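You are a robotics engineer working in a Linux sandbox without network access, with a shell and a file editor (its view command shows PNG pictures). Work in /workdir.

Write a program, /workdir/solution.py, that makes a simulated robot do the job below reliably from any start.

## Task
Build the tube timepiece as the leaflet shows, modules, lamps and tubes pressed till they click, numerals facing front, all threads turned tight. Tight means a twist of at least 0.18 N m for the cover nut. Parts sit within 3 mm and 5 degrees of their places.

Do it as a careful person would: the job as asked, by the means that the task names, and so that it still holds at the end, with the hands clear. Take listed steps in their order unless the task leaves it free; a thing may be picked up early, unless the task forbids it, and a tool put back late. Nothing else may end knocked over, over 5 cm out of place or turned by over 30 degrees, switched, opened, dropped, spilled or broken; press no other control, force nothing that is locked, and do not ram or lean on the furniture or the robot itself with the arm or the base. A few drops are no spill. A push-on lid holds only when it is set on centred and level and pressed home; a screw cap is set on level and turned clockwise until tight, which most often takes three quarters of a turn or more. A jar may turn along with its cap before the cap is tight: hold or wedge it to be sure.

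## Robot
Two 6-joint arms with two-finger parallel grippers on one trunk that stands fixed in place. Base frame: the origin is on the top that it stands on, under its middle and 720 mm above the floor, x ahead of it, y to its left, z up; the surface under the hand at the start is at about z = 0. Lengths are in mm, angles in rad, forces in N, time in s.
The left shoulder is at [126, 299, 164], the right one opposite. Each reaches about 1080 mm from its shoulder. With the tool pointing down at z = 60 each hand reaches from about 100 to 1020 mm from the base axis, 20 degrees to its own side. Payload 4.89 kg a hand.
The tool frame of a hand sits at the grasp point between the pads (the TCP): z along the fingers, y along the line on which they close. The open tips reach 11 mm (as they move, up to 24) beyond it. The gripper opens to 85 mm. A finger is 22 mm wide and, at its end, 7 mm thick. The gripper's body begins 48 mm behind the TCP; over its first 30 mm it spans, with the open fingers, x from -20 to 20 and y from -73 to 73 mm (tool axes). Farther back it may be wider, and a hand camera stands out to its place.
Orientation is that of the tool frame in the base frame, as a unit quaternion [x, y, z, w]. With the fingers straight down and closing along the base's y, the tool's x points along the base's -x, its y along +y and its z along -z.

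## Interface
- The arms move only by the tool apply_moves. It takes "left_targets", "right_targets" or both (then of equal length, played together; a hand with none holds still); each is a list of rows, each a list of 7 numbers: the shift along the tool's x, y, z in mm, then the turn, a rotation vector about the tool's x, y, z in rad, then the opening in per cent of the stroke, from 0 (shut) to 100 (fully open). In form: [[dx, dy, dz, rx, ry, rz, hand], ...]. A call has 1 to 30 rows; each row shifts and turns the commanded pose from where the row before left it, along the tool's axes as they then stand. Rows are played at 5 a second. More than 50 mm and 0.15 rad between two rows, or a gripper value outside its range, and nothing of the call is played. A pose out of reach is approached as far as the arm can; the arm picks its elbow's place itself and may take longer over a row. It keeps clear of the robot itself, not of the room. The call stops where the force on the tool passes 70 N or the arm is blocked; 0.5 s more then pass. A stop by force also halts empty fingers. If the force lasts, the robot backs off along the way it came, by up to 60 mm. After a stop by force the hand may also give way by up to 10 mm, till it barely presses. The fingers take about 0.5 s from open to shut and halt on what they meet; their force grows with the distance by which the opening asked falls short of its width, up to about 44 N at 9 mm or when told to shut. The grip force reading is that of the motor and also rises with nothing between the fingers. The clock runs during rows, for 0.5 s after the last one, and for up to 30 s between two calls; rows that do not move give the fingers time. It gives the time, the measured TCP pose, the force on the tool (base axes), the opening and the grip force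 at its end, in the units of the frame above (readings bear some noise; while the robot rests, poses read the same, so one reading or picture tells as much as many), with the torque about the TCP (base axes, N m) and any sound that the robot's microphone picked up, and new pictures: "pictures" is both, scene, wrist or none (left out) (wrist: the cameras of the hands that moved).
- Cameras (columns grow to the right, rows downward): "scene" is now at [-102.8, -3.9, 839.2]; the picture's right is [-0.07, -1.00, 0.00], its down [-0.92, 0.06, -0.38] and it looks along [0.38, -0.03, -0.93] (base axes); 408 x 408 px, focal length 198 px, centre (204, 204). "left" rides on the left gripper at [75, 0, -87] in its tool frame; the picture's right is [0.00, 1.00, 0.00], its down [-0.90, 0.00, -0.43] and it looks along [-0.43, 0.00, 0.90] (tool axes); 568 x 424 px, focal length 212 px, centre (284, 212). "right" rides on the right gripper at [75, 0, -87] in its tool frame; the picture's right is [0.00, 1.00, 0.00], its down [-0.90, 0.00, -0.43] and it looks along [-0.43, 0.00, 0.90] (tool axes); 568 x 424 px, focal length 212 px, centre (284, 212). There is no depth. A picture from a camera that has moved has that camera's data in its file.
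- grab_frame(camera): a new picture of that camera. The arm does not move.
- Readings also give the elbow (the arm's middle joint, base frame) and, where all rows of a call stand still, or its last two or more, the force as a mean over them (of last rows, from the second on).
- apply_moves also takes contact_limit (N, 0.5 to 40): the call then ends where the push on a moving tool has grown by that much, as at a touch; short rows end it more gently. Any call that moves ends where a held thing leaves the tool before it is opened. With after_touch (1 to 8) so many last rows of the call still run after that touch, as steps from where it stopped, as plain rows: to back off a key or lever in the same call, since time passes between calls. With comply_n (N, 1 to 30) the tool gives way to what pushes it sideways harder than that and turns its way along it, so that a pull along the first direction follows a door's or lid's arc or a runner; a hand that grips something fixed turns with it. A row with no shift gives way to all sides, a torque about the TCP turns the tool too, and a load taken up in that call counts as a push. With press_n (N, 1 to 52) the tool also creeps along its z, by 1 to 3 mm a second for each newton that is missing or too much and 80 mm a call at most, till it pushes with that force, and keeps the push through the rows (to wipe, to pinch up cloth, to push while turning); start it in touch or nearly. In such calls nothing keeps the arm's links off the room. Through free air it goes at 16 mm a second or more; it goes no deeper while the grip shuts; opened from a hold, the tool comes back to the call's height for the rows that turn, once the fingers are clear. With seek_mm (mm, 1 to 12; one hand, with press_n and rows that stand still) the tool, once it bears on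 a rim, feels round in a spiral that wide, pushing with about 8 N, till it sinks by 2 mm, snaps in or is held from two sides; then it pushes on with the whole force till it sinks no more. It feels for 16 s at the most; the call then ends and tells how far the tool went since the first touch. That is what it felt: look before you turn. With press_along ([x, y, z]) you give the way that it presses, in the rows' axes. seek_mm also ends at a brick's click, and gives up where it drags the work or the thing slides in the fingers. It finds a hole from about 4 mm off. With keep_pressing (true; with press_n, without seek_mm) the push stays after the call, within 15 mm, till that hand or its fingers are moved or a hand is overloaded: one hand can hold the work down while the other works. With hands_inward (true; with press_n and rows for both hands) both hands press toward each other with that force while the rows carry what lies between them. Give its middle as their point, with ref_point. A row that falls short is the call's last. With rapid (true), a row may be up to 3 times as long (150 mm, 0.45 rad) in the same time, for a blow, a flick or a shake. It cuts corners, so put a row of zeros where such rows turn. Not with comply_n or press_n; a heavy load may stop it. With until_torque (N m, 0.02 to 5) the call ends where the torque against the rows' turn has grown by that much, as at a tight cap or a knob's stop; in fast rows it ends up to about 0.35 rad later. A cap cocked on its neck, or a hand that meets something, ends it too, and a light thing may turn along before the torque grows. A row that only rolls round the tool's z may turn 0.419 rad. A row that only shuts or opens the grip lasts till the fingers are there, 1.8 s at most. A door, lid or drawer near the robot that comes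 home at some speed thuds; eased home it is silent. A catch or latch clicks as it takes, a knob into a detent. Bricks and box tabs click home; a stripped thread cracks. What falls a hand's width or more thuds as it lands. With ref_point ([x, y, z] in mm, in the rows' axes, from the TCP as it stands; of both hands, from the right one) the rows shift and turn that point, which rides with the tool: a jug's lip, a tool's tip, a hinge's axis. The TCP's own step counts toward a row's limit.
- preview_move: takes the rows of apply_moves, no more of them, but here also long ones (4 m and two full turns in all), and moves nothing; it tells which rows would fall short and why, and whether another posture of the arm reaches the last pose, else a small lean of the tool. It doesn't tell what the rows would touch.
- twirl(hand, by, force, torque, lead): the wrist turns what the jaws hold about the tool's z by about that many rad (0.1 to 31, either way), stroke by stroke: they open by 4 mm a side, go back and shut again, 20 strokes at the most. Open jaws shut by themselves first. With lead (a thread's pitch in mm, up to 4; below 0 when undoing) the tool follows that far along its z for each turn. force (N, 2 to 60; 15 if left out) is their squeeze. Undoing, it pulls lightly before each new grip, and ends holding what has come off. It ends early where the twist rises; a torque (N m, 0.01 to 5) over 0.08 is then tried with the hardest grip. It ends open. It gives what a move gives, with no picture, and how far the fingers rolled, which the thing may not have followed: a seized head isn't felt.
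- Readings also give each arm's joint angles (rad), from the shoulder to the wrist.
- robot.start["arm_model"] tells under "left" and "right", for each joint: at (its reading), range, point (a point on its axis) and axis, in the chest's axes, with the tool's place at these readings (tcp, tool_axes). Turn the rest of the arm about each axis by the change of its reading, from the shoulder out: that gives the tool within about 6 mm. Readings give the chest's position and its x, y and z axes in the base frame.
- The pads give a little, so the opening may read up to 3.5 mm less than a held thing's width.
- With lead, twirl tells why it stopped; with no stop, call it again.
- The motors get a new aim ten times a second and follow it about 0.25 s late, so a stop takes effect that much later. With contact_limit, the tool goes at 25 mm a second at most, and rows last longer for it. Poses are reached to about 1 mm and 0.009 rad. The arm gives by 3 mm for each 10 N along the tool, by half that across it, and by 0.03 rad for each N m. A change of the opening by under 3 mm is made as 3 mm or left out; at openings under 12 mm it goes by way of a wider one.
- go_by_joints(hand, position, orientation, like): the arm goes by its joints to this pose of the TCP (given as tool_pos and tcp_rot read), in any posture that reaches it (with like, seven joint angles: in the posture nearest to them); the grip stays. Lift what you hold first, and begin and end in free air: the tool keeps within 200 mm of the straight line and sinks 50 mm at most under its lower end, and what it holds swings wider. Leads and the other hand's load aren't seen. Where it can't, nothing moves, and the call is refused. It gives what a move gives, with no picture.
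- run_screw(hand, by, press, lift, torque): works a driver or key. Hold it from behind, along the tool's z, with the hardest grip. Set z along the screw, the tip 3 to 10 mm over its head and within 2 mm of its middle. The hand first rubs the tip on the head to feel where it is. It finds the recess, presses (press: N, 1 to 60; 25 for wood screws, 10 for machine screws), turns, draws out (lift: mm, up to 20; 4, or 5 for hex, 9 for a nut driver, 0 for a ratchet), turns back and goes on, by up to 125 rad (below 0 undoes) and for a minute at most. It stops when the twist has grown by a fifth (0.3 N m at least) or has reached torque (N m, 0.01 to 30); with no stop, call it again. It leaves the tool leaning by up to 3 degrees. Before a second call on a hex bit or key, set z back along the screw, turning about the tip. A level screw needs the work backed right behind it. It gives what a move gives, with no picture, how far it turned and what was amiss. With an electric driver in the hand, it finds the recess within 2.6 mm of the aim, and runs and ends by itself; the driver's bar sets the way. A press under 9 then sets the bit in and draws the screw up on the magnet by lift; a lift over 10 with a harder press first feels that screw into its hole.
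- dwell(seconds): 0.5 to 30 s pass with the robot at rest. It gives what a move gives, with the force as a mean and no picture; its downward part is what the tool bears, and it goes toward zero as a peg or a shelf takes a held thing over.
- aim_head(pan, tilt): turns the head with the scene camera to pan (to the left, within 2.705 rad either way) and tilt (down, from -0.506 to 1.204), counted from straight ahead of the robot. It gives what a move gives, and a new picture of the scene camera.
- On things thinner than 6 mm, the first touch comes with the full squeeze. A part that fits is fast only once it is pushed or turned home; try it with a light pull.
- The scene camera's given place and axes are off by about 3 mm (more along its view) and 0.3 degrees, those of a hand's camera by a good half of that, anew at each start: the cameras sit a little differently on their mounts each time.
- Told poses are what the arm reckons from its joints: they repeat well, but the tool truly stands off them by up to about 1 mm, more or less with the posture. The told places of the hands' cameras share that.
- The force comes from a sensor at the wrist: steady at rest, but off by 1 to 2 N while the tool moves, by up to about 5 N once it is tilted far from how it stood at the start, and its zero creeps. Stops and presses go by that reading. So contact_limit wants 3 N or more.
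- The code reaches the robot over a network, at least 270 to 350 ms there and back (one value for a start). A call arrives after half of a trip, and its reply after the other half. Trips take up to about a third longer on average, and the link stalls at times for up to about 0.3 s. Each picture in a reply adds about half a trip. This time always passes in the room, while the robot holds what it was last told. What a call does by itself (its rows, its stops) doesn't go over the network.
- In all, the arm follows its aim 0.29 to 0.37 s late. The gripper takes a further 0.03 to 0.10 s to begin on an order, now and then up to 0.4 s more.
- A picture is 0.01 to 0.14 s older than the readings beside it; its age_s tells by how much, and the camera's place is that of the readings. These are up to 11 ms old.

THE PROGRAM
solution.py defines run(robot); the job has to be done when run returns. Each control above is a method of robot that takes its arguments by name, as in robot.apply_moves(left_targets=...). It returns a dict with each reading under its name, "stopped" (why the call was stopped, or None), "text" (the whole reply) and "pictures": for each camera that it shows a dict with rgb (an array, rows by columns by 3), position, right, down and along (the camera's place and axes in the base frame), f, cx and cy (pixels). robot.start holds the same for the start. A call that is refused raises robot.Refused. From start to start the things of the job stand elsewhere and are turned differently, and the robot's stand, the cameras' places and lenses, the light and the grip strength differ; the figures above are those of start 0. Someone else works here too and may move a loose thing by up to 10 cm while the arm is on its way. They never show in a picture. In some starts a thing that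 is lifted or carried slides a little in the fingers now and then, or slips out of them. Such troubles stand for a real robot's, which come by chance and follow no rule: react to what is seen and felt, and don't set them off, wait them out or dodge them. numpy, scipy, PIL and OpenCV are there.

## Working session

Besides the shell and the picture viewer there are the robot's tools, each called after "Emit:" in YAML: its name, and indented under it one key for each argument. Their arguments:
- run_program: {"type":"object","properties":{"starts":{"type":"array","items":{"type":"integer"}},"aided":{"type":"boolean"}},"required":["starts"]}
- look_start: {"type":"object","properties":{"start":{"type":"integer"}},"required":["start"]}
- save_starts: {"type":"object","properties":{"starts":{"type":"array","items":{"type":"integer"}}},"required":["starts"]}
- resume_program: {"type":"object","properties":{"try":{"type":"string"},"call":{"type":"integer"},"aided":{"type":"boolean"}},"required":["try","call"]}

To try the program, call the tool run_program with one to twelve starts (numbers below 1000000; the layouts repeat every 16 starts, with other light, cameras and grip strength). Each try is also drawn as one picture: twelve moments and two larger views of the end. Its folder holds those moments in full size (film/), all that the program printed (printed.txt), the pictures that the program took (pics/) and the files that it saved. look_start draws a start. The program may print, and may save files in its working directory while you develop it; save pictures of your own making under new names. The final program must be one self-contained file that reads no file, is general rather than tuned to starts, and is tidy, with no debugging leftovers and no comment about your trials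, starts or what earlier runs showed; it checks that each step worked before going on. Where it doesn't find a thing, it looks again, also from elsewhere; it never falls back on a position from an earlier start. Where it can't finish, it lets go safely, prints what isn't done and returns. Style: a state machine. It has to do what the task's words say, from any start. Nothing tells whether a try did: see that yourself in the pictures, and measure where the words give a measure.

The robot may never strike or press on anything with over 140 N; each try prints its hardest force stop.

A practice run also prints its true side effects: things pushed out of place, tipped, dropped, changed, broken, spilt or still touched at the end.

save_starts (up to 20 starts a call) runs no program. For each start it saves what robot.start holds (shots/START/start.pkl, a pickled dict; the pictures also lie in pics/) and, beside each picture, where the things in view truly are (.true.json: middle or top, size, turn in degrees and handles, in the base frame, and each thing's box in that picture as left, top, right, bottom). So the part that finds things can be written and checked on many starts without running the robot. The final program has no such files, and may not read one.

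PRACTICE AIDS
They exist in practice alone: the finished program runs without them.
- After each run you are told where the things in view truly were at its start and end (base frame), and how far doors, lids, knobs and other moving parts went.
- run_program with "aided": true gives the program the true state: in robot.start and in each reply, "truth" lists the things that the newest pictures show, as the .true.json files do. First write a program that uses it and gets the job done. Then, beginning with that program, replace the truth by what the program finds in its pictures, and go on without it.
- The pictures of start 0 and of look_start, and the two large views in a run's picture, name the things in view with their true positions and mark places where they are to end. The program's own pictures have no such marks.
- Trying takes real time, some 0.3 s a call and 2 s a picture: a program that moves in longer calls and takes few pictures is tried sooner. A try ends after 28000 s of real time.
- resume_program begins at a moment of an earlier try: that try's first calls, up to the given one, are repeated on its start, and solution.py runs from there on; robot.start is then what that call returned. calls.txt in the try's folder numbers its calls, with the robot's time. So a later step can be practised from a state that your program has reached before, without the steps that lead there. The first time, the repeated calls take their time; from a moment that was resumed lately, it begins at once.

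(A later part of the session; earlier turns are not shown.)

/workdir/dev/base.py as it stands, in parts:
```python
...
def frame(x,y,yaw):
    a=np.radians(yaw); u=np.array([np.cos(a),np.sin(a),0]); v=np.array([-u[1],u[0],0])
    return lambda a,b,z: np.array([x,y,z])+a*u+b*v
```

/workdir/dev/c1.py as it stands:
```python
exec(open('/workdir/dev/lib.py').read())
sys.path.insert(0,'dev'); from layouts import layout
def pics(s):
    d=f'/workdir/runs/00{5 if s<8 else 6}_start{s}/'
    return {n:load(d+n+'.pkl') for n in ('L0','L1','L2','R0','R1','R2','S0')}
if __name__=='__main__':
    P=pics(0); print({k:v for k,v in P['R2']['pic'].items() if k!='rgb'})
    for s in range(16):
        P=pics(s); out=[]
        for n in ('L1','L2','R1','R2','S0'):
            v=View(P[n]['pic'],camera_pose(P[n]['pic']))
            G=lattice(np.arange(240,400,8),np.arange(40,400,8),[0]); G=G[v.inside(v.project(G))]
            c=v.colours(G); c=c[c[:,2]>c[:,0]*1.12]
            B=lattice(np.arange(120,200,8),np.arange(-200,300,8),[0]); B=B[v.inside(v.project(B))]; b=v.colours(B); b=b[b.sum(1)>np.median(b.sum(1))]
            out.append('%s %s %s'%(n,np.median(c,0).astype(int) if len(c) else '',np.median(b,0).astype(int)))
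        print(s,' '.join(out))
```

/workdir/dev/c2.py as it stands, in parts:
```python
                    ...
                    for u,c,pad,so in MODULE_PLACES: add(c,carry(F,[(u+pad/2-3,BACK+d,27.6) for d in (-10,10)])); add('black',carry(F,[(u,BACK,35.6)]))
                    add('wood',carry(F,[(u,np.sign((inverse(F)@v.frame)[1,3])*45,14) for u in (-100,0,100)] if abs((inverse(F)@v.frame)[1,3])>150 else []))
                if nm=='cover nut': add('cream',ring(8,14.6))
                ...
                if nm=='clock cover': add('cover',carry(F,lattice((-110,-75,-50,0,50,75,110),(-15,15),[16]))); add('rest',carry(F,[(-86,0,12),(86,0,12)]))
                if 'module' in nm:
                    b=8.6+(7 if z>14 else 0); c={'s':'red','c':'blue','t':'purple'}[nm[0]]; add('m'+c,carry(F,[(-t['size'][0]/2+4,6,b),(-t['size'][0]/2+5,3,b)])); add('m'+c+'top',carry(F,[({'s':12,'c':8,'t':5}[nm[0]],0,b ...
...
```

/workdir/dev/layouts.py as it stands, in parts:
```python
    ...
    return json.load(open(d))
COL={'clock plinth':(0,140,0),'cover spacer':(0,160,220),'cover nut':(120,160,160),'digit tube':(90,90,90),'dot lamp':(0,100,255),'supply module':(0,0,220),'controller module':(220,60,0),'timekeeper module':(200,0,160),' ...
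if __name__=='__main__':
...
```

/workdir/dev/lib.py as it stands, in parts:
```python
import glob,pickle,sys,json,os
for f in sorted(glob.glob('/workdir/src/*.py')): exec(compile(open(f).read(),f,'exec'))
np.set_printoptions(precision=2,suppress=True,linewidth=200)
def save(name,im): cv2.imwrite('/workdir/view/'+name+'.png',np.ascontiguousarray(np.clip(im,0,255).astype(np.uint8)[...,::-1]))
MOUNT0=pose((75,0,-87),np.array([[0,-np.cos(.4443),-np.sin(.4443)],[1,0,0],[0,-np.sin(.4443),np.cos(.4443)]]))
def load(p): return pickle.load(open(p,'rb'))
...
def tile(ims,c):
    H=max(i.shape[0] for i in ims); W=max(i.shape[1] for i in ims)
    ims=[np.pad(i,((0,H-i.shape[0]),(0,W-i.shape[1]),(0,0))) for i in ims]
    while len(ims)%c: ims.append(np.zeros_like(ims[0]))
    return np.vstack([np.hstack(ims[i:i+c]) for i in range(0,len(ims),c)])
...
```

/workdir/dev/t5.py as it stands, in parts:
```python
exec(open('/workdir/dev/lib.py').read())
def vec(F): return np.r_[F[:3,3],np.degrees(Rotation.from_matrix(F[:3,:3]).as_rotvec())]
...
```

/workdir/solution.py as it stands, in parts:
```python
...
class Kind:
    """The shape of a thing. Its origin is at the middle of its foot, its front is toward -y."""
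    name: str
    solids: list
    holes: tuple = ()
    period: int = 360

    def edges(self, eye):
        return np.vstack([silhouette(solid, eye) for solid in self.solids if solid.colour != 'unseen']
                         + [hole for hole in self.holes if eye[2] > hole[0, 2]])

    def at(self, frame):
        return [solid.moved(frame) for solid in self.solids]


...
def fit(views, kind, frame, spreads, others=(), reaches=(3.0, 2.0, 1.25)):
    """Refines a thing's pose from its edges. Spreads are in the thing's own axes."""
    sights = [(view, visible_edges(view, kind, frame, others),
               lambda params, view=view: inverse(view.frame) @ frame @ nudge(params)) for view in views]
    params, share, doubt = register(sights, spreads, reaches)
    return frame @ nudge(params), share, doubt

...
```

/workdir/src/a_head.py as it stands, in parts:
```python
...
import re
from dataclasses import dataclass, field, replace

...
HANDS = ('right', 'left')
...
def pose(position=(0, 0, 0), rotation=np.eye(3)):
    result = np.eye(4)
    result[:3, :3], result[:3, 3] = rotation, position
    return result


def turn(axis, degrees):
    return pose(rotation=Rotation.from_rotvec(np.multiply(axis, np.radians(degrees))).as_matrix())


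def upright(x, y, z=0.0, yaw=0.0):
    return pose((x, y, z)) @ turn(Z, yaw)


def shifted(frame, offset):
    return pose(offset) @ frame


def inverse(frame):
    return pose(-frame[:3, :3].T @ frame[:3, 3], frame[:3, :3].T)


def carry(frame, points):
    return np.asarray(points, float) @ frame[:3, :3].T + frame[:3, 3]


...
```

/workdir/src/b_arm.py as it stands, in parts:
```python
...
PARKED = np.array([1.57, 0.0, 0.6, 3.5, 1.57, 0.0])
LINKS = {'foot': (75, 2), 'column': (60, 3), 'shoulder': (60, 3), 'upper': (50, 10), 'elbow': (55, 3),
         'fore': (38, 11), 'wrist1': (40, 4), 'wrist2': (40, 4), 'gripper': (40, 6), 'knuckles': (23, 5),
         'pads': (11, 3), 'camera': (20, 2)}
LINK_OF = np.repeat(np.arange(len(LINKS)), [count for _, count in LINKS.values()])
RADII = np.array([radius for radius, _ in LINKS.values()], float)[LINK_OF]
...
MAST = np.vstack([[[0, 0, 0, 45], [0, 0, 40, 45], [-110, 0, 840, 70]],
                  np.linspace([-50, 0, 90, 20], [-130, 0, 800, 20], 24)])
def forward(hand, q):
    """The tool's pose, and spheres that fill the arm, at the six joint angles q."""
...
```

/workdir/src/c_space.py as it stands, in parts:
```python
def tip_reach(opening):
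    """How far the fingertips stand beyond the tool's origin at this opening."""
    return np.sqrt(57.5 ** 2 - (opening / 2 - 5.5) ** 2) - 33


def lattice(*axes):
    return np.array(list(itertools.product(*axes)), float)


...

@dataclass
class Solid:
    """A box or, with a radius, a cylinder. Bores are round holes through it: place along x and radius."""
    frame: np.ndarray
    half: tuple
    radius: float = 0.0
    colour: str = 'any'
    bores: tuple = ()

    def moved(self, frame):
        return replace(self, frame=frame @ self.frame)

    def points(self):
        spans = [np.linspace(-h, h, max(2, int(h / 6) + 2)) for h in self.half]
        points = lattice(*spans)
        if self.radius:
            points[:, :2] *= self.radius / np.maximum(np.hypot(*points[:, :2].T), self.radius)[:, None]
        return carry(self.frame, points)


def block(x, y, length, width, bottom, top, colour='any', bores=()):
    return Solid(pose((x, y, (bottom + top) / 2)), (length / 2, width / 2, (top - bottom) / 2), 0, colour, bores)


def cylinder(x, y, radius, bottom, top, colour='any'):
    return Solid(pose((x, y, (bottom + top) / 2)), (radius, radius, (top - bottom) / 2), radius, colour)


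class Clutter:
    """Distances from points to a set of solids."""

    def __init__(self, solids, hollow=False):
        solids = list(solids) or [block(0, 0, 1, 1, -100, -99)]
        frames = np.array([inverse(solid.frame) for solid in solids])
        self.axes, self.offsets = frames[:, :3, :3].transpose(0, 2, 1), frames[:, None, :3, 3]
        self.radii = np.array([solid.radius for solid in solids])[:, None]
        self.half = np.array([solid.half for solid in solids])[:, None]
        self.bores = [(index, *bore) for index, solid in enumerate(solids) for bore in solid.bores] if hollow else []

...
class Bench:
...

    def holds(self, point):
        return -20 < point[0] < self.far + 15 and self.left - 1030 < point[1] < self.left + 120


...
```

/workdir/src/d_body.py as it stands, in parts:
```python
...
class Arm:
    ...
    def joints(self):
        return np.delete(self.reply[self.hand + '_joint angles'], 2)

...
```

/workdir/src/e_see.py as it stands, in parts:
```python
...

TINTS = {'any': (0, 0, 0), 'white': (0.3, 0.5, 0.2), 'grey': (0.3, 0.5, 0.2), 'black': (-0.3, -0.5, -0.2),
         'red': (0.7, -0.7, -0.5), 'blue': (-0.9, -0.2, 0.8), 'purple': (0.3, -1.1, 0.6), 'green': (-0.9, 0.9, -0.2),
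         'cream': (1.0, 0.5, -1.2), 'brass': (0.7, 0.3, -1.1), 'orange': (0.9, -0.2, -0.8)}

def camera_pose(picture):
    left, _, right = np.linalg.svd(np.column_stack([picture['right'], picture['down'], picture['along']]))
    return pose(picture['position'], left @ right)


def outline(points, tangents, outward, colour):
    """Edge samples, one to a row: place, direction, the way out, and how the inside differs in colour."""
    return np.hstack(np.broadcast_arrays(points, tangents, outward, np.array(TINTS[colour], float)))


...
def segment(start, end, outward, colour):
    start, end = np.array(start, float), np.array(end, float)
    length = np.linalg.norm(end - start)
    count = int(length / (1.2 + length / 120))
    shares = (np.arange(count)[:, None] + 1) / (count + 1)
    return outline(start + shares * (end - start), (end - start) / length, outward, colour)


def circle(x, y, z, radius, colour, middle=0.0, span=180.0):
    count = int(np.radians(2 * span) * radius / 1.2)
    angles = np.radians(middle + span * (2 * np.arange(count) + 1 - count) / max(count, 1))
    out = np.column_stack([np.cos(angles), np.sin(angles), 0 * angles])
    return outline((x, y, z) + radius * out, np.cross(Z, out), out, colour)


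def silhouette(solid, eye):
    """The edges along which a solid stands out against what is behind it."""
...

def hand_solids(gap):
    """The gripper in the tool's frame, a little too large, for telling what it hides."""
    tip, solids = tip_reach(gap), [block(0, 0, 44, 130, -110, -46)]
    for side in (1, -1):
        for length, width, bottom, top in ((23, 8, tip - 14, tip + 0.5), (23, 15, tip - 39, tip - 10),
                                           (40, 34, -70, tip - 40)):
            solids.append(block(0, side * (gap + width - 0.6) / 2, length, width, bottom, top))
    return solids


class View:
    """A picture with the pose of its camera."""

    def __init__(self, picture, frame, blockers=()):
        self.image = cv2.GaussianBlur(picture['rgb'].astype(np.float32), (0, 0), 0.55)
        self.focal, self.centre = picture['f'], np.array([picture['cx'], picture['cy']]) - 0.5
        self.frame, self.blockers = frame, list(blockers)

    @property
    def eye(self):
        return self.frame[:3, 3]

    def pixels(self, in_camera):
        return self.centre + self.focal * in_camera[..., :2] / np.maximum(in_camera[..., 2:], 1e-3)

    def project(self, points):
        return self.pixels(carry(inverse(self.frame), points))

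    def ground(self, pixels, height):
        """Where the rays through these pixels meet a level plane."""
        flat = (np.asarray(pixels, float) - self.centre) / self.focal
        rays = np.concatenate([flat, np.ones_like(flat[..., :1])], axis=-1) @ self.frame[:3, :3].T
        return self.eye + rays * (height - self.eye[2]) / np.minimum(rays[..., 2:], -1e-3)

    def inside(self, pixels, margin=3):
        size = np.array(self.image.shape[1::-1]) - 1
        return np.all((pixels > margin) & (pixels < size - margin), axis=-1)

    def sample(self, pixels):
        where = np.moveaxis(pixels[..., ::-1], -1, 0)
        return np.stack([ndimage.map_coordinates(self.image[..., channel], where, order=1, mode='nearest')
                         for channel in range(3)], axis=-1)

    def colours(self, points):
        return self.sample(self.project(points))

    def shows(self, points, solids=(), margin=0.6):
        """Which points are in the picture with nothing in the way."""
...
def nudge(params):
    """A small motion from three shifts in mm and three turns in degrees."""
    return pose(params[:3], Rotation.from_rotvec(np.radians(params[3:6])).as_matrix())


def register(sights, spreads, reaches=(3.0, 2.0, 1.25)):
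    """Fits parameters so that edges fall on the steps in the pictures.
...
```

View /workdir/view/a.png

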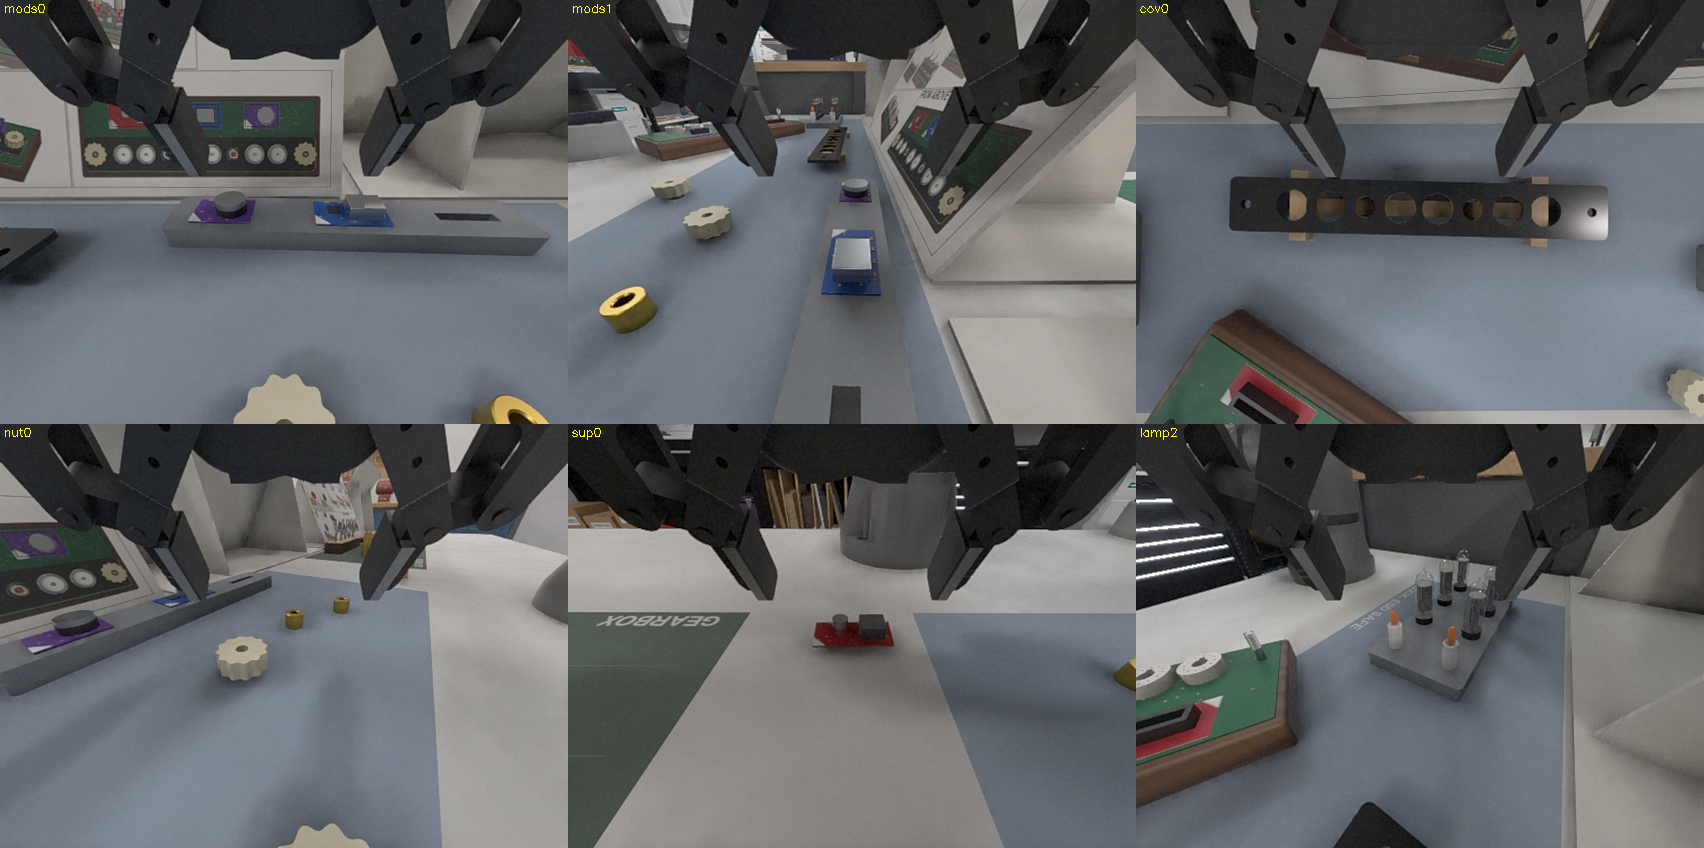

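```bash
cd /workdir && sed -i 's/>150 else \[\]))/>150 else np.zeros((0,3))))/' dev/c2.py && python dev/c2.py
```

```text
0 470; 1 424; 2 676; 3 520; 4 468; 5 466; 6 476; 7 474; 8 430; 9 474; 10 922; Traceback (most recent call last):
  File "/workdir/dev/c2.py", line 45, in <module>
    b=8.6+(7 if z>14 else 0); c={'s':'red','c':'blue','t':'purple'}[nm[0]]; add('m'+c,carry(F,[(-t['size'][0]/2+4,6,b),(-t['size'][0]/2+5,3,b)])); add('m'+c+'top',carry(F,[({'s':12,'c':8,'t':5}[nm[0]],0,b+8)]))
                                ~~~~~~~~~~~~~~~~~~~~~~~~~~~~~~~~~~~^^^^^^^
KeyError: 'm'
```

```bash
cd /workdir && sed -i "s/if 'module' in nm:/if nm.endswith('module'):/" dev/c2.py && python dev/c2.py
```

```text
0 470; 1 424; 2 676; 3 520; 4 468; 5 466; 6 476; 7 474; 8 430; 9 474; 10 922; 11 474; 12 472; 13 474; 14 466; 15 418; mat        7134 [-0.12  0.12 -0.3 ] lo [-0.13  0.09 -0.73] hi [-0.1   0.13 -0.06]
holder     590 [-0.05  0.04 -0.64] lo [-0.07  0.   -0.89] hi [-0.02  0.06 -0.36]
green      341 [-0.68 -0.33 -0.78] lo [-0.74 -0.36 -0.92] hi [-0.58 -0.3  -0.61]
white      533 [ 0.   -0.04  0.3 ] lo [-0.01 -0.05  0.12] hi [ 0.01 -0.03  0.43]
black      134 [ 0.15  0.39 -1.72] lo [-0.28  0.04 -2.11] hi [ 0.76  0.64 -1.15]
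cover      576 [-0.02  0.03 -1.65] lo [-0.08 -0.03 -1.77] hi [ 0.03  0.08 -1.39]
cap        232 [-0.   -0.06 -0.13] lo [-0.01 -0.08 -0.33] hi [ 0.01 -0.04  0.13]
mesh       233 [-0.01 -0.03 -1.02] lo [-0.08 -0.08 -1.34] hi [ 0.1   0.06 -0.15]
orange     78 [ 0.4  -0.23 -0.47] lo [ 0.21 -0.45 -0.78] hi [ 0.55 -0.08 -0.22]
lampwhite  78 [ 0.01 -0.02 -0.24] lo [-0.02 -0.1  -0.5 ] hi [0.18 0.   0.12]
red        84 [ 0.92  0.01 -0.66] lo [ 0.45 -0.11 -0.81] hi [ 1.13  0.08 -0.58]
blue       93 [-0.53  0.54 -0.61] lo [-0.59  0.32 -0.75] hi [-0.43  0.64 -0.44]
purple     92 [ 0.22  0.65 -0.51] lo [-0.07  0.32 -0.62] hi [ 0.3   0.75 -0.38]
rest       81 [ 0.18 -0.31 -0.54] lo [ 0.16 -0.34 -0.73] hi [ 0.2  -0.27 -0.38]
bench      470 [-0.01 -0.01  0.13] lo [-0.13 -0.06 -0.23] hi [0.   0.12 0.23]
brass      628 [ 0.15 -0.4  -0.64] lo [ 0.08 -0.67 -0.95] hi [ 0.22 -0.15 -0.16]
mblue      74 [-0.38  0.62 -0.88] lo [-0.45  0.49 -1.  ] hi [-0.23  0.65 -0.71]
mbluetop   35 [-0.02  0.02 -0.47] lo [-0.03 -0.   -0.57] hi [-0.01  0.04 -0.24]
mholder    106 [-0.04  0.04 -0.45] lo [-0.06  0.03 -0.51] hi [-0.03  0.05 -0.32]
mpurple    84 [ 0.3   0.71 -0.84] lo [ 0.14  0.45 -0.99] hi [ 0.37  0.81 -0.65]
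mpurpletop 41 [-0.01  0.02 -0.43] lo [-0.03  0.   -0.64] hi [ 0.    0.03 -0.19]
cream      1065 [ 0.04 -0.16  0.16] lo [ 0.03 -0.17  0.03] hi [ 0.05 -0.14  0.3 ]
mred       62 [ 0.97  0.07 -0.88] lo [ 0.53  0.03 -1.06] hi [ 1.17  0.12 -0.66]
mredtop    32 [-0.02  0.04 -0.88] lo [-0.03  0.03 -1.01] hi [ 0.01  0.06 -0.73]
wood       28 [ 0.17 -0.11 -0.98] lo [ 0.   -0.24 -1.28] hi [ 0.26  0.02 -0.55]
```

View /workdir/view/a.png

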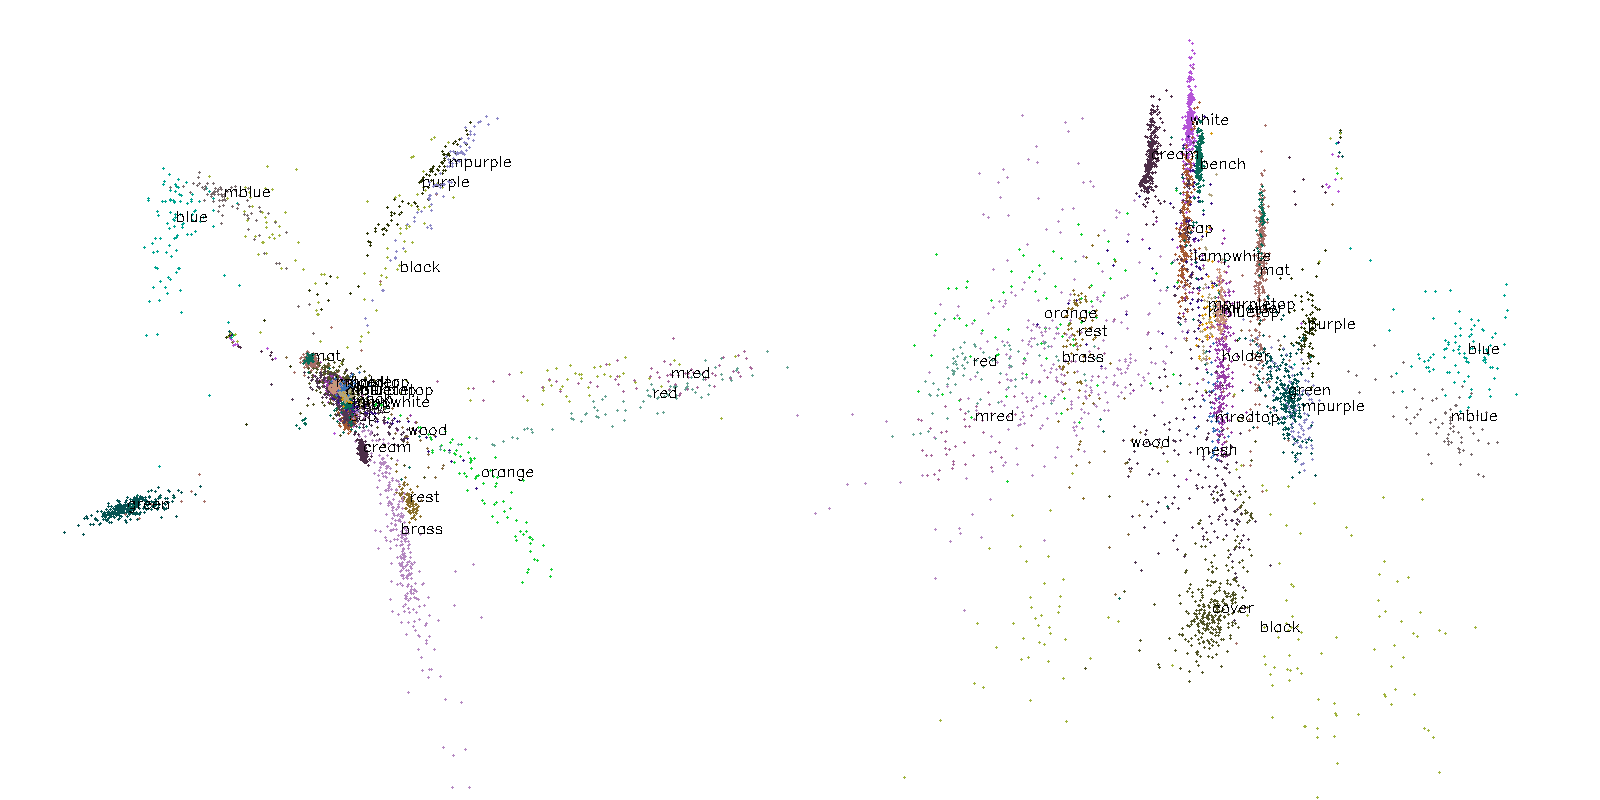

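```bash
cd /workdir && python - <<'E'
import re
p='src/c_space.py'; s=open(p).read()
s=s.replace('''    """A box or, with a radius, a cylinder. Bores are round holes through it: place along x and radius."""
    frame: np.ndarray
    half: tuple
    radius: float = 0.0
    colour: str = 'any'
    bores: tuple = ()
''','''    """A box or, with a radius, a cylinder. Bores are round holes through it: place along x and radius."""
    frame: np.ndarray
    half: tuple
    radius: float = 0.0
    colour: str = 'any'
    bores: tuple = ()
    edged: bool = True
''')
s=s.replace('''        return carry(self.frame, points)


def block(x, y, length, width, bottom, top, colour='any', bores=()):
    return Solid(pose((x, y, (bottom + top) / 2)), (length / 2, width / 2, (top - bottom) / 2), 0, colour, bores)


def cylinder(x, y, radius, bottom, top, colour='any'):
    return Solid(pose((x, y, (bottom + top) / 2)), (radius, radius, (top - bottom) / 2), radius, colour)
''','''        return carry(self.frame, points)

    def corners(self):
        return carry(self.frame, (DRUM if self.radius else CUBE) * self.half)


CUBE = lattice((1, -1), (1, -1), (1, -1))
DRUM = np.array([(np.cos(angle), np.sin(angle), z) for z in (1, -1) for angle in np.arange(16) * np.pi / 8])


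def block(x, y, length, width, bottom, top, colour='any', **more):
    return Solid(pose((x, y, (bottom + top) / 2)), (length / 2, width / 2, (top - bottom) / 2), 0, colour, **more)


def cylinder(x, y, radius, bottom, top, colour='any', **more):
    return Solid(pose((x, y, (bottom + top) / 2)), (radius, radius, (top - bottom) / 2), radius, colour, **more)
''')
open(p,'w').write(s)
E
cat > dev/t6.py <<'E'
exec(open('/workdir/dev/lib.py').read().replace("glob.glob('/workdir/src/*.py')","glob.glob('/workdir/src/[a-e]*.py')"))
ims=[]
for f in ('runs/024_start0/tube2.pkl','runs/024_start0/tube_h0.pkl','runs/028_start0/covc.pkl','runs/028_start0/spd0.pkl'):
    d=load(f); v=View(d['pic'],camera_pose(d['pic'])); T=v.frame@inverse(MOUNT0); im=(255*(v.image/255)**.6).astype(np.uint8).copy()
    for s in hand_solids(d['gap']):
        P=carry(inverse(v.frame),s.moved(T).points()); P=P[P[:,2]>3]
        cv2.polylines(im,[cv2.convexHull(v.pixels(P).astype(np.int32))],True,(255,255,0))
    ims.append(im[::-1,::-1]); print(d['gap'])
save('a',tile(ims,2))
E
python dev/t6.py
```

```text
85.1
32.4
38.0
24.5
```

View /workdir/view/a.png

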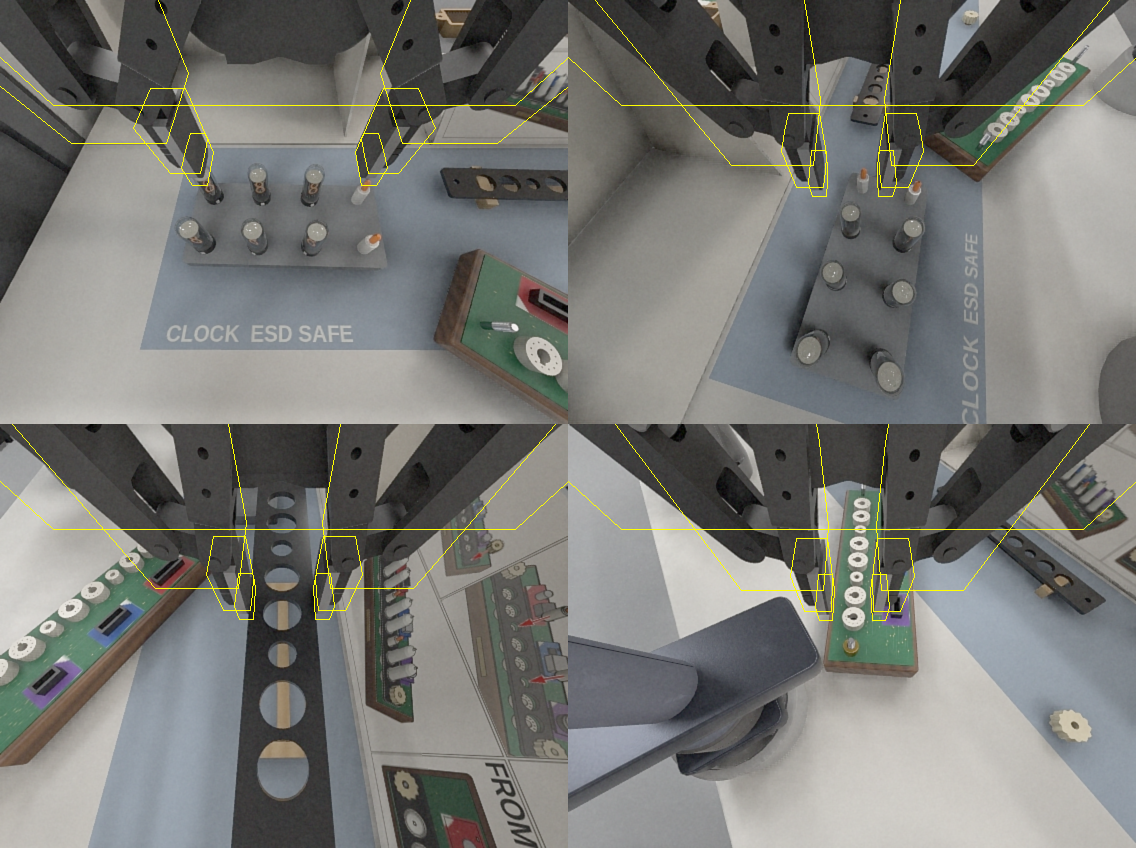

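```bash
cd /workdir && python - <<'E'
p='src/e_see.py'; s=open(p).read()
old=s[s.index("TINTS = {"):s.index("def camera_pose")]
new='''@dataclass
class Paint:
    """A colour as bands of hue, saturation and brightness, and the way it differs from its surroundings."""
    hue: tuple = (-999, 999)
    saturation: tuple = (-1, 9)
    brightness: tuple = (-9, 9)
    tint: tuple = (0, 0, 0)


LIGHTER, DARKER = (0.3, 0.5, 0.2), (-0.3, -0.5, -0.2)
PAINTS = {
    'any': Paint(),
    'white': Paint(saturation=(-1, 0.11), brightness=(-0.55, 9), tint=LIGHTER),
    'grey': Paint(saturation=(-1, 0.115), brightness=(-1.25, -0.2)),
    'metal': Paint(saturation=(-1, 0.13), brightness=(-1.4, 9)),
    'dark': Paint(saturation=(-1, 0.3), brightness=(-9, -1.15)),
    'black': Paint(brightness=(-9, -1.0), tint=DARKER),
    'red': Paint((-16, 25), (0.3, 9), tint=(0.7, -0.7, -0.5)),
    'purple': Paint((48, 88), (0.28, 9), tint=(0.3, -1.1, 0.6)),
    'blue': Paint((104, 142), (0.38, 9), tint=(-0.9, -0.2, 0.8)),
    'green': Paint((-172, -135), (0.35, 9), tint=(-0.9, 0.9, -0.2)),
    'orange': Paint((-50, -18), (0.26, 9), (-1.1, 9), (0.9, -0.2, -0.8)),
    'brass': Paint((-92, -54), (0.24, 9), tint=(0.7, 0.3, -1.1)),
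    'cream': Paint((-100, -55), (0.1, 0.25), (-0.6, 9), (1.0, 0.5, -1.2))}
MAT_TONE, BENCH_TONE = np.array([-0.12, 0.12, -0.3]), np.array([-0.01, -0.01, 0.13])


def tones(image):
    """Red against green, blue against green, and brightness, all as logarithms."""
    red, green, blue = np.moveaxis(np.log(image + 6), -1, 0)
    return np.stack([red - green, blue - green, (red + green + blue) / 3], axis=-1)


def within(values, band, softness):
    return np.clip(np.minimum(values - band[0], band[1] - values) / softness + 0.5, 0, 1)


'''
s=s.replace(old,new).replace("np.array(TINTS[colour], float)","np.array(PAINTS[colour].tint, float)")
old=s[s.index("def hand_solids"):s.index("    @property\n    def eye")]
new='''def hand_solids(gap):
    """The gripper in the tool's frame, a little too large, for telling what it hides."""
    tip, solids = tip_reach(gap), [block(0, 0, 42, 110, -110, -58)]
    for side in (1, -1):
        for length, width, bottom, top in ((23, 8, tip - 14, tip + 0.5), (23, 15, tip - 39, tip - 10),
                                           (32, 30, -70, tip - 40)):
            solids.append(block(0, side * (gap + width - 0.6) / 2, length, width, bottom, top))
    return solids


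def rod(start, end, radius):
    axis = (end - start) / np.linalg.norm(end - start)
    frame = pose((start + end) / 2, Rotation.align_vectors([axis], [Z])[0].as_matrix())
    return Solid(frame, (radius, radius, np.linalg.norm(end - start) / 2 + radius), radius)


def robot_solids(joints, looking=None):
    """The mast and both arms, but for the hand whose camera is looking."""
    solids = [block(-35, 0, 160, 86, 0, 88), rod(MAST[3, :3], MAST[-1, :3], 32)]
    for hand in HANDS:
        spheres = forward(hand, joints[hand])[1]
        solids.append(cylinder(*spheres[0, :2], 77, 0, 50))
        for link in range(1, list(LINKS).index('gripper') if hand == looking else len(LINKS)):
            solids.append(rod(*spheres[LINK_OF == link][[0, -1]], RADII[LINK_OF == link][0] + 6))
    return solids


class View:
    """A picture with the pose of its camera and the parts of the robot that stand in its way."""

    def __init__(self, picture, frame, blockers=(), zoom=1.0):
        self.image = cv2.GaussianBlur(picture['rgb'].astype(np.float32), (0, 0), 0.55)
        self.focal, self.centre = zoom * picture['f'], np.array([picture['cx'], picture['cy']]) - 0.5
        self.frame, self.blockers = frame, list(blockers)
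        self.clear = ~self.covered(self.blockers)
        self.tones, self.paints = tones(cv2.GaussianBlur(self.image, (0, 0), 0.5)), {}

'''
s=s.replace(old,new)
s=s.replace('''    def sample(self, pixels):
        where = np.moveaxis(pixels[..., ::-1], -1, 0)
        return np.stack([ndimage.map_coordinates(self.image[..., channel], where, order=1, mode='nearest')
                         for channel in range(3)], axis=-1)

    def colours(self, points):
        return self.sample(self.project(points))
''','''    def scale(self, point):
        """Pixels to the millimetre at this point."""
        return self.focal / max(carry(inverse(self.frame), point)[2], 20)

    def sample(self, pixels):
        where = np.moveaxis(pixels[..., ::-1], -1, 0)
        return np.stack([ndimage.map_coordinates(self.image[..., channel], where, order=1, mode='nearest')
                         for channel in range(3)], axis=-1)

    def look_up(self, layer, points):
        """The values of a layer over the picture at these points, and zero outside of the picture."""
        where = np.moveaxis(self.project(points)[..., ::-1], -1, 0)
        return ndimage.map_coordinates(layer.astype(np.float32), where, order=1)

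    def covered(self, solids, margin=0):
        """The pixels that these solids cover."""
        mask = np.zeros(self.image.shape[:2], np.uint8)
        for solid in solids:
            points = carry(inverse(self.frame), solid.corners())
            if points[:, 2].min() < 5:
                points = carry(inverse(self.frame), solid.points())
            if np.any(points[:, 2] > 5):
                fill(mask, self.pixels(points[points[:, 2] > 5]), 1)
        return cv2.dilate(mask, np.ones((2 * margin + 1,) * 2, np.uint8)) > 0

    def balance(self, bench, solids):
        """Takes out the cast and brightness of the picture by the bare mat and bench in it."""
        pixels = np.argwhere((self.clear & ~self.covered(solids, 2))[::5, ::5])[:, ::-1] * 5
        points = self.ground(pixels, 0)
        off = self.tones[pixels[:, 1], pixels[:, 0]] - np.where(bench.on_mat(points)[:, None], MAT_TONE, BENCH_TONE)
        bare = bench.holds(points, -25)
        self.tones = self.tones - np.median(off[bare] if bare.sum() > 30 else off, axis=0).astype(np.float32)

    def paint(self, colour):
        """How well each pixel agrees with a colour, from 0 to 1."""
        if colour not in self.paints:
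            paint, (red, blue, brightness) = PAINTS[colour], np.moveaxis(self.tones, -1, 0)
            saturation = np.hypot(red, blue)
            self.paints[colour] = np.minimum.reduce([
                within(np.degrees(np.arctan2(blue, red)), paint.hue, 10), within(brightness, paint.brightness, 0.25),
                within(saturation, paint.saturation, 0.01 + 0.25 * saturation), self.clear]).astype(np.float32)
        return self.paints[colour]
''')
s=s.replace('''def hand_solids(gap):''','''def fill(image, pixels, value):
    hull = cv2.convexHull(np.round(16 * np.clip(pixels, -3e4, 3e4)).astype(np.int32))
    cv2.fillConvexPoly(image, hull, value, shift=4)


def hand_solids(gap):''')
open(p,'w').write(s)
p='src/c_space.py'; s=open(p).read()
s=s.replace('''    def holds(self, point):
        return -20 < point[0] < self.far + 15 and self.left - 1030 < point[1] < self.left + 120
''','''    def holds(self, points, margin=0):
        """Which points lie over the part of the bench that belongs to this kit."""
        x, y = points[..., 0], points[..., 1]
        return ((x > -40 - margin) & (x < self.far + 15 + margin)
                & (y > self.left - MAT_LENGTH - 130 - margin) & (y < self.left + 120 + margin))

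    def on_mat(self, points):
        return ((np.abs(points[..., 0] - self.far + MAT_DEPTH / 2) < MAT_DEPTH / 2)
                & (np.abs(points[..., 1] - self.left + MAT_LENGTH / 2) < MAT_LENGTH / 2))
''').replace('''@dataclass
class Bench:''','''MAT_DEPTH, MAT_LENGTH = 218, 900


@dataclass
class Bench:''')
open(p,'w').write(s)
E
cat > src/f_kit.py <<'E'


# ---------------------------------------------------------------- the kit

@dataclass
class Pinch:
    """Where the fingers may take a part: a point, the way they close, the width, and how low they may reach."""
    point: tuple
    azimuth: float
    width: float
    floor: float
    cost: float = 0.0


@dataclass(eq=False)
class Kind:
    """The shape of a thing. Its origin is at the middle of its foot, its front is toward -y.

    It is found by its key colour. Period is the turn after which it looks the same, 0 if it is round.
    Tips are the turns about x at which it can lie, and entry is how far above its seat it meets the socket.
    """
    name: str
    key: str
    solids: list
    holes: tuple = ()
    period: int = 360
    tips: tuple = (0,)
    pinches: tuple = ()
    entry: float = 0.0

    def edges(self, eye):
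        return np.vstack([silhouette(solid, eye) for solid in self.solids if solid.edged]
                         + [hole for hole in self.holes if eye[2] > hole[0, 2]])

    def at(self, frame):
        return [solid.moved(frame) for solid in self.solids]

    @cached_property
    def corners(self):
        return np.vstack([solid.corners() for solid in self.solids])

    @cached_property
    def middle(self):
        return (self.corners.min(0) + self.corners.max(0)) / 2

    @cached_property
    def radius(self):
        return np.linalg.norm(self.corners - self.middle, axis=1).max()

    def lying(self, tip):
        """Its pose when it lies so on level ground, with its middle over the origin."""
        frame = turn(X, tip) @ pose(-self.middle)
        return shifted(frame, -carry(frame, self.corners)[:, 2].min() * Z)


def module(name, colour, length, plug, components, pinches):
    solids = [block(0, 0, plug, 6, 0, 7, 'black'), block(0, 0, length, 24, 7, 8.6, colour),
              block(2.8 - length / 2, -9.2, 5.6, 5.6, 8.6, 8.65, 'white', edged=False), *components]
    corner = segment((-length / 2, -4, 8.6), (8 - length / 2, -12, 8.6), X + Y, 'white')
    return Kind(name, colour, solids, (corner,), tips=(0, 38, -38, 125, -125, 180), pinches=pinches, entry=7)


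def all_round(height, width, floor):
    return tuple(Pinch((0, 0, height), azimuth, width, floor) for azimuth in range(0, 180, 15))


BOARD, ROW, BACK, HOLDER_TOP, SUNK = 27.6, -19.0, 24.0, 14.0, 7.0
TUBE_PLACES, LAMP_PLACES, STUD_PLACES = (-88, -62, -13, 13, 62, 88), (-37.5, 37.5), (-120, 120)
MODULE_PLACES = ((-75, 'red', 54.5, 39.4), (0, 'blue', 48.6, 31.4), (70, 'purple', 40.5, 23.4))
COVER_BORES = (*[(x, 11) for x in TUBE_PLACES], *[(x, 6.8) for x in LAMP_PLACES], *[(x, 3.6) for x in STUD_PLACES])

PLINTH = Kind('plinth', 'green', [
    block(0, 0, 272, 90, 0, 26, edged=False), block(0, 0, 262, 80, 26, BOARD, 'green'),
    *[block(x, BACK, pad, 28.5, BOARD, BOARD + 0.1, colour) for x, colour, pad, _ in MODULE_PLACES],
    *[block(x, BACK, socket, 11.4, BOARD, 35.6, 'dark') for x, _, _, socket in MODULE_PLACES],
    *[cylinder(x, ROW, 11, BOARD, 36.6, 'white') for x in TUBE_PLACES],
    *[cylinder(x, ROW, 7, BOARD, 36.2, 'white') for x in LAMP_PLACES],
    *[cylinder(x, ROW, 3, BOARD, 51.6, edged=False) for x in STUD_PLACES]],
    (*[circle(x, ROW, 36.6, 3.9, 'black', 90, 140) for x in TUBE_PLACES],
     *[circle(x, ROW, 36.2, 2.5, 'black') for x in LAMP_PLACES]))
SUPPLY = module('supply module', 'red', 50, 33,
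                [block(12, 0, 16, 16, 8.6, 17, 'metal'), cylinder(-8, 2, 5, 8.6, 18.6, 'metal')],
                (Pinch((12, 0, 13), 90, 16, 9.6), Pinch((3.5, 1, 13), 0, 33, 9.6, 15)))
CONTROLLER = module('controller module', 'blue', 44, 25,
                    [block(8, 0, 18, 16, 8.6, 16.5, 'metal'), block(-10, 2, 8, 8, 8.6, 9.6, 'dark')],
                    (Pinch((8, 0, 13), 90, 16, 9.6), Pinch((8, 0, 13.5), 0, 18, 10.4, 10)))
TIMEKEEPER = module('timekeeper module', 'purple', 36, 17, [cylinder(5, 0, 9.6, 8.6, 16.7, 'metal')],
                    tuple(Pinch((5, 0, 13), azimuth, 19.4, 9.6, cost)
                          for azimuth, cost in ((90, 0), (0, 5), (45, 10), (135, 10))))
SPACER = Kind('spacer', 'brass', [cylinder(0, 0, 6.6, 0, 11.4, 'brass')],
              period=0, tips=(0, 90), pinches=all_round(7, 13.4, 2), entry=23)
COVER = Kind('cover', 'dark', [block(0, 0, 262, 38, 0, 4, 'dark', bores=COVER_BORES)],
             tuple(circle(x, 0, z, radius, 'any') for x, radius in COVER_BORES for z in (0, 4)), period=180,
             pinches=tuple(Pinch((x, 0, 2), 90, 38, -1.5, abs(x)) for x in (0, 25, -25)), entry=12)
NUT = Kind('nut', 'cream', [cylinder(0, 0, 7, 0, 4.5, 'brass'), cylinder(0, 0, 12.6, 4.5, 14.6, 'cream')],
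           (circle(0, 0, 14.6, 3.1, 'black'),), period=0, tips=(0, 90, 180), pinches=all_round(9.5, 25.8, 2.5),
           entry=8.6)
LAMP = Kind('lamp', 'orange', [cylinder(0, 0, 2, 0, 7, edged=False), cylinder(0, 0, 6, 7, 28.8, 'white'),
                               cylinder(0, 0, 2.9, 28.8, 42, 'orange')],
            period=0, tips=(90,), pinches=all_round(23, 12.1, 16), entry=7)
TUBE = Kind('tube', 'black', [
    cylinder(0, 0, 3.5, 0, 7, edged=False), cylinder(0, 0, 9.3, 7, 15, 'black'),
    cylinder(0, 0, 6.5, 15, 47.6, 'black', edged=False), cylinder(0, 0, 7.25, 47.6, 48, 'white')],
    period=0, tips=(90,), pinches=all_round(46, 18, 36.5), entry=7.2)
TUBE_GLASS = cylinder(0, 0, 9.1, 15, 64)
TUBE_HOLDER = Kind('tube holder', 'grey', [block(0, 0, 190, 88, 0, HOLDER_TOP, 'grey')])
MODULE_HOLDER = Kind('module holder', 'grey', [block(0, 0, 215, 36, 0, HOLDER_TOP, 'grey')], period=180)
COVER_REST = Kind('cover rest', 'brass', [block(0, 0, 184, 14, 0, 6, 'brass'),
                                          *[block(x, 0, 14, 50, 0, 12, 'brass') for x in (-85, 85)]], period=180)
SLOTS = {TUBE: lattice((-75, -25, 25), (-26, 26), [SUNK]), LAMP: lattice([75], (-26, 26), [SUNK])}
MODULES = (SUPPLY, CONTROLLER, TIMEKEEPER)

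SEATS = [*[(kind, upright(x, BACK, 28.6)) for kind, (x, *_) in zip(MODULES, MODULE_PLACES)],
         *[(SPACER, upright(x, ROW, BOARD)) for x in STUD_PLACES], (COVER, upright(0, ROW, 39.6)),
         *[(NUT, upright(x, ROW, 43.6)) for x in STUD_PLACES], *[(LAMP, upright(x, ROW, 29.4)) for x in LAMP_PLACES],
         *[(TUBE, upright(x, ROW, 29.7)) for x in TUBE_PLACES]]


def visible_edges(view, kind, frame, others=()):
    edges = kind.edges(carry(inverse(frame), view.eye))
    return edges[view.shows(carry(frame, edges[:, :3]), [*kind.at(frame), *others])]


def fit(views, kind, frame, spreads, others=(), reaches=(3.0, 2.0, 1.25)):
    """Refines a thing's pose from its edges. Spreads are in the thing's own axes."""
    sights = [(view, visible_edges(view, kind, frame, others),
               lambda params, view=view: inverse(view.frame) @ frame @ nudge(params)) for view in views]
    params, share, doubt = register(sights, spreads, reaches)
    return frame @ nudge(params), share, doubt
E
sed -i 's/^from dataclasses import dataclass, field, replace/from dataclasses import dataclass, field, replace\nfrom functools import cached_property/' src/a_head.py
cat > src/g_find.py <<'E'


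# ---------------------------------------------------------------- finding things in pictures

def find_mat(views):
    """The bench, from where the blue mat lies in pictures of the scene camera, or None."""
    step = 4
    xs, ys = np.arange(60, 620, step), np.arange(-1300, 1300, step)
    points, evidence = lattice(xs, ys, [0]), 0
    for view in views:
        seen = view.look_up(view.clear, points) > 0.99
        blueness = view.look_up(view.tones[..., 1] - view.tones[..., 0], points)
        bare = np.median(blueness[seen & (points[:, 0] < 200) & (np.abs(points[:, 1]) < 500)])
        evidence = evidence + seen * (2 * within(blueness - bare, (0.12, 0.42), 0.06) - 1)
    evidence = np.clip(evidence, -1, 1).reshape(len(xs), len(ys)).astype(np.float32)
    mat = np.ones((MAT_DEPTH // step, MAT_LENGTH // step), np.float32)
    _, best, _, (column, row) = cv2.minMaxLoc(cv2.matchTemplate(evidence, mat, cv2.TM_CCORR))
    return Bench(xs[row] + MAT_DEPTH, ys[column] + MAT_LENGTH) if best > 0.1 * mat.size else None
E
cat > dev/t7.py <<'E'
exec(open('/workdir/dev/c1.py').read().split("if __name__")[0])
for s in range(16):
    d=pics(s)['S0']; J={h:np.delete(d['rep'][h+'_joint angles'],2) for h in HANDS}
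    v=View(d['pic'],camera_pose(d['pic']),robot_solids(J)); print(s,find_mat([v]))
    if s==0: im=v.image.copy(); im[~v.clear]*=np.array([1,.5,.5],np.float32); ims=[im]
d=load('runs/021_start0/S.pkl'); v=View(d['pic'],camera_pose(d['pic']),robot_solids({h:PARKED for h in HANDS})); print(find_mat([v]))
im=v.image.copy(); im[~v.clear]*=np.array([1,.5,.5],np.float32); ims.append(im)
save('a',cv2.resize(tile(ims,2),None,fx=2,fy=2))
E
python dev/t7.py
```

```text
0 Bench(far=np.int64(442), left=np.int64(472))
1 Bench(far=np.int64(438), left=np.int64(424))
2 Bench(far=np.int64(438), left=np.int64(684))
3 Bench(far=np.int64(442), left=np.int64(520))
4 Bench(far=np.int64(438), left=np.int64(480))
5 Bench(far=np.int64(438), left=np.int64(480))
6 Bench(far=np.int64(390), left=np.int64(480))
7 Bench(far=np.int64(438), left=np.int64(472))
8 Bench(far=np.int64(382), left=np.int64(424))
9 Bench(far=np.int64(442), left=np.int64(472))
10 Bench(far=np.int64(390), left=np.int64(924))
11 Bench(far=np.int64(438), left=np.int64(468))
12 Bench(far=np.int64(442), left=np.int64(476))
13 Bench(far=np.int64(442), left=np.int64(472))
14 Bench(far=np.int64(442), left=np.int64(476))
15 Bench(far=np.int64(390), left=np.int64(428))
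Bench(far=np.int64(442), left=np.int64(472))
```

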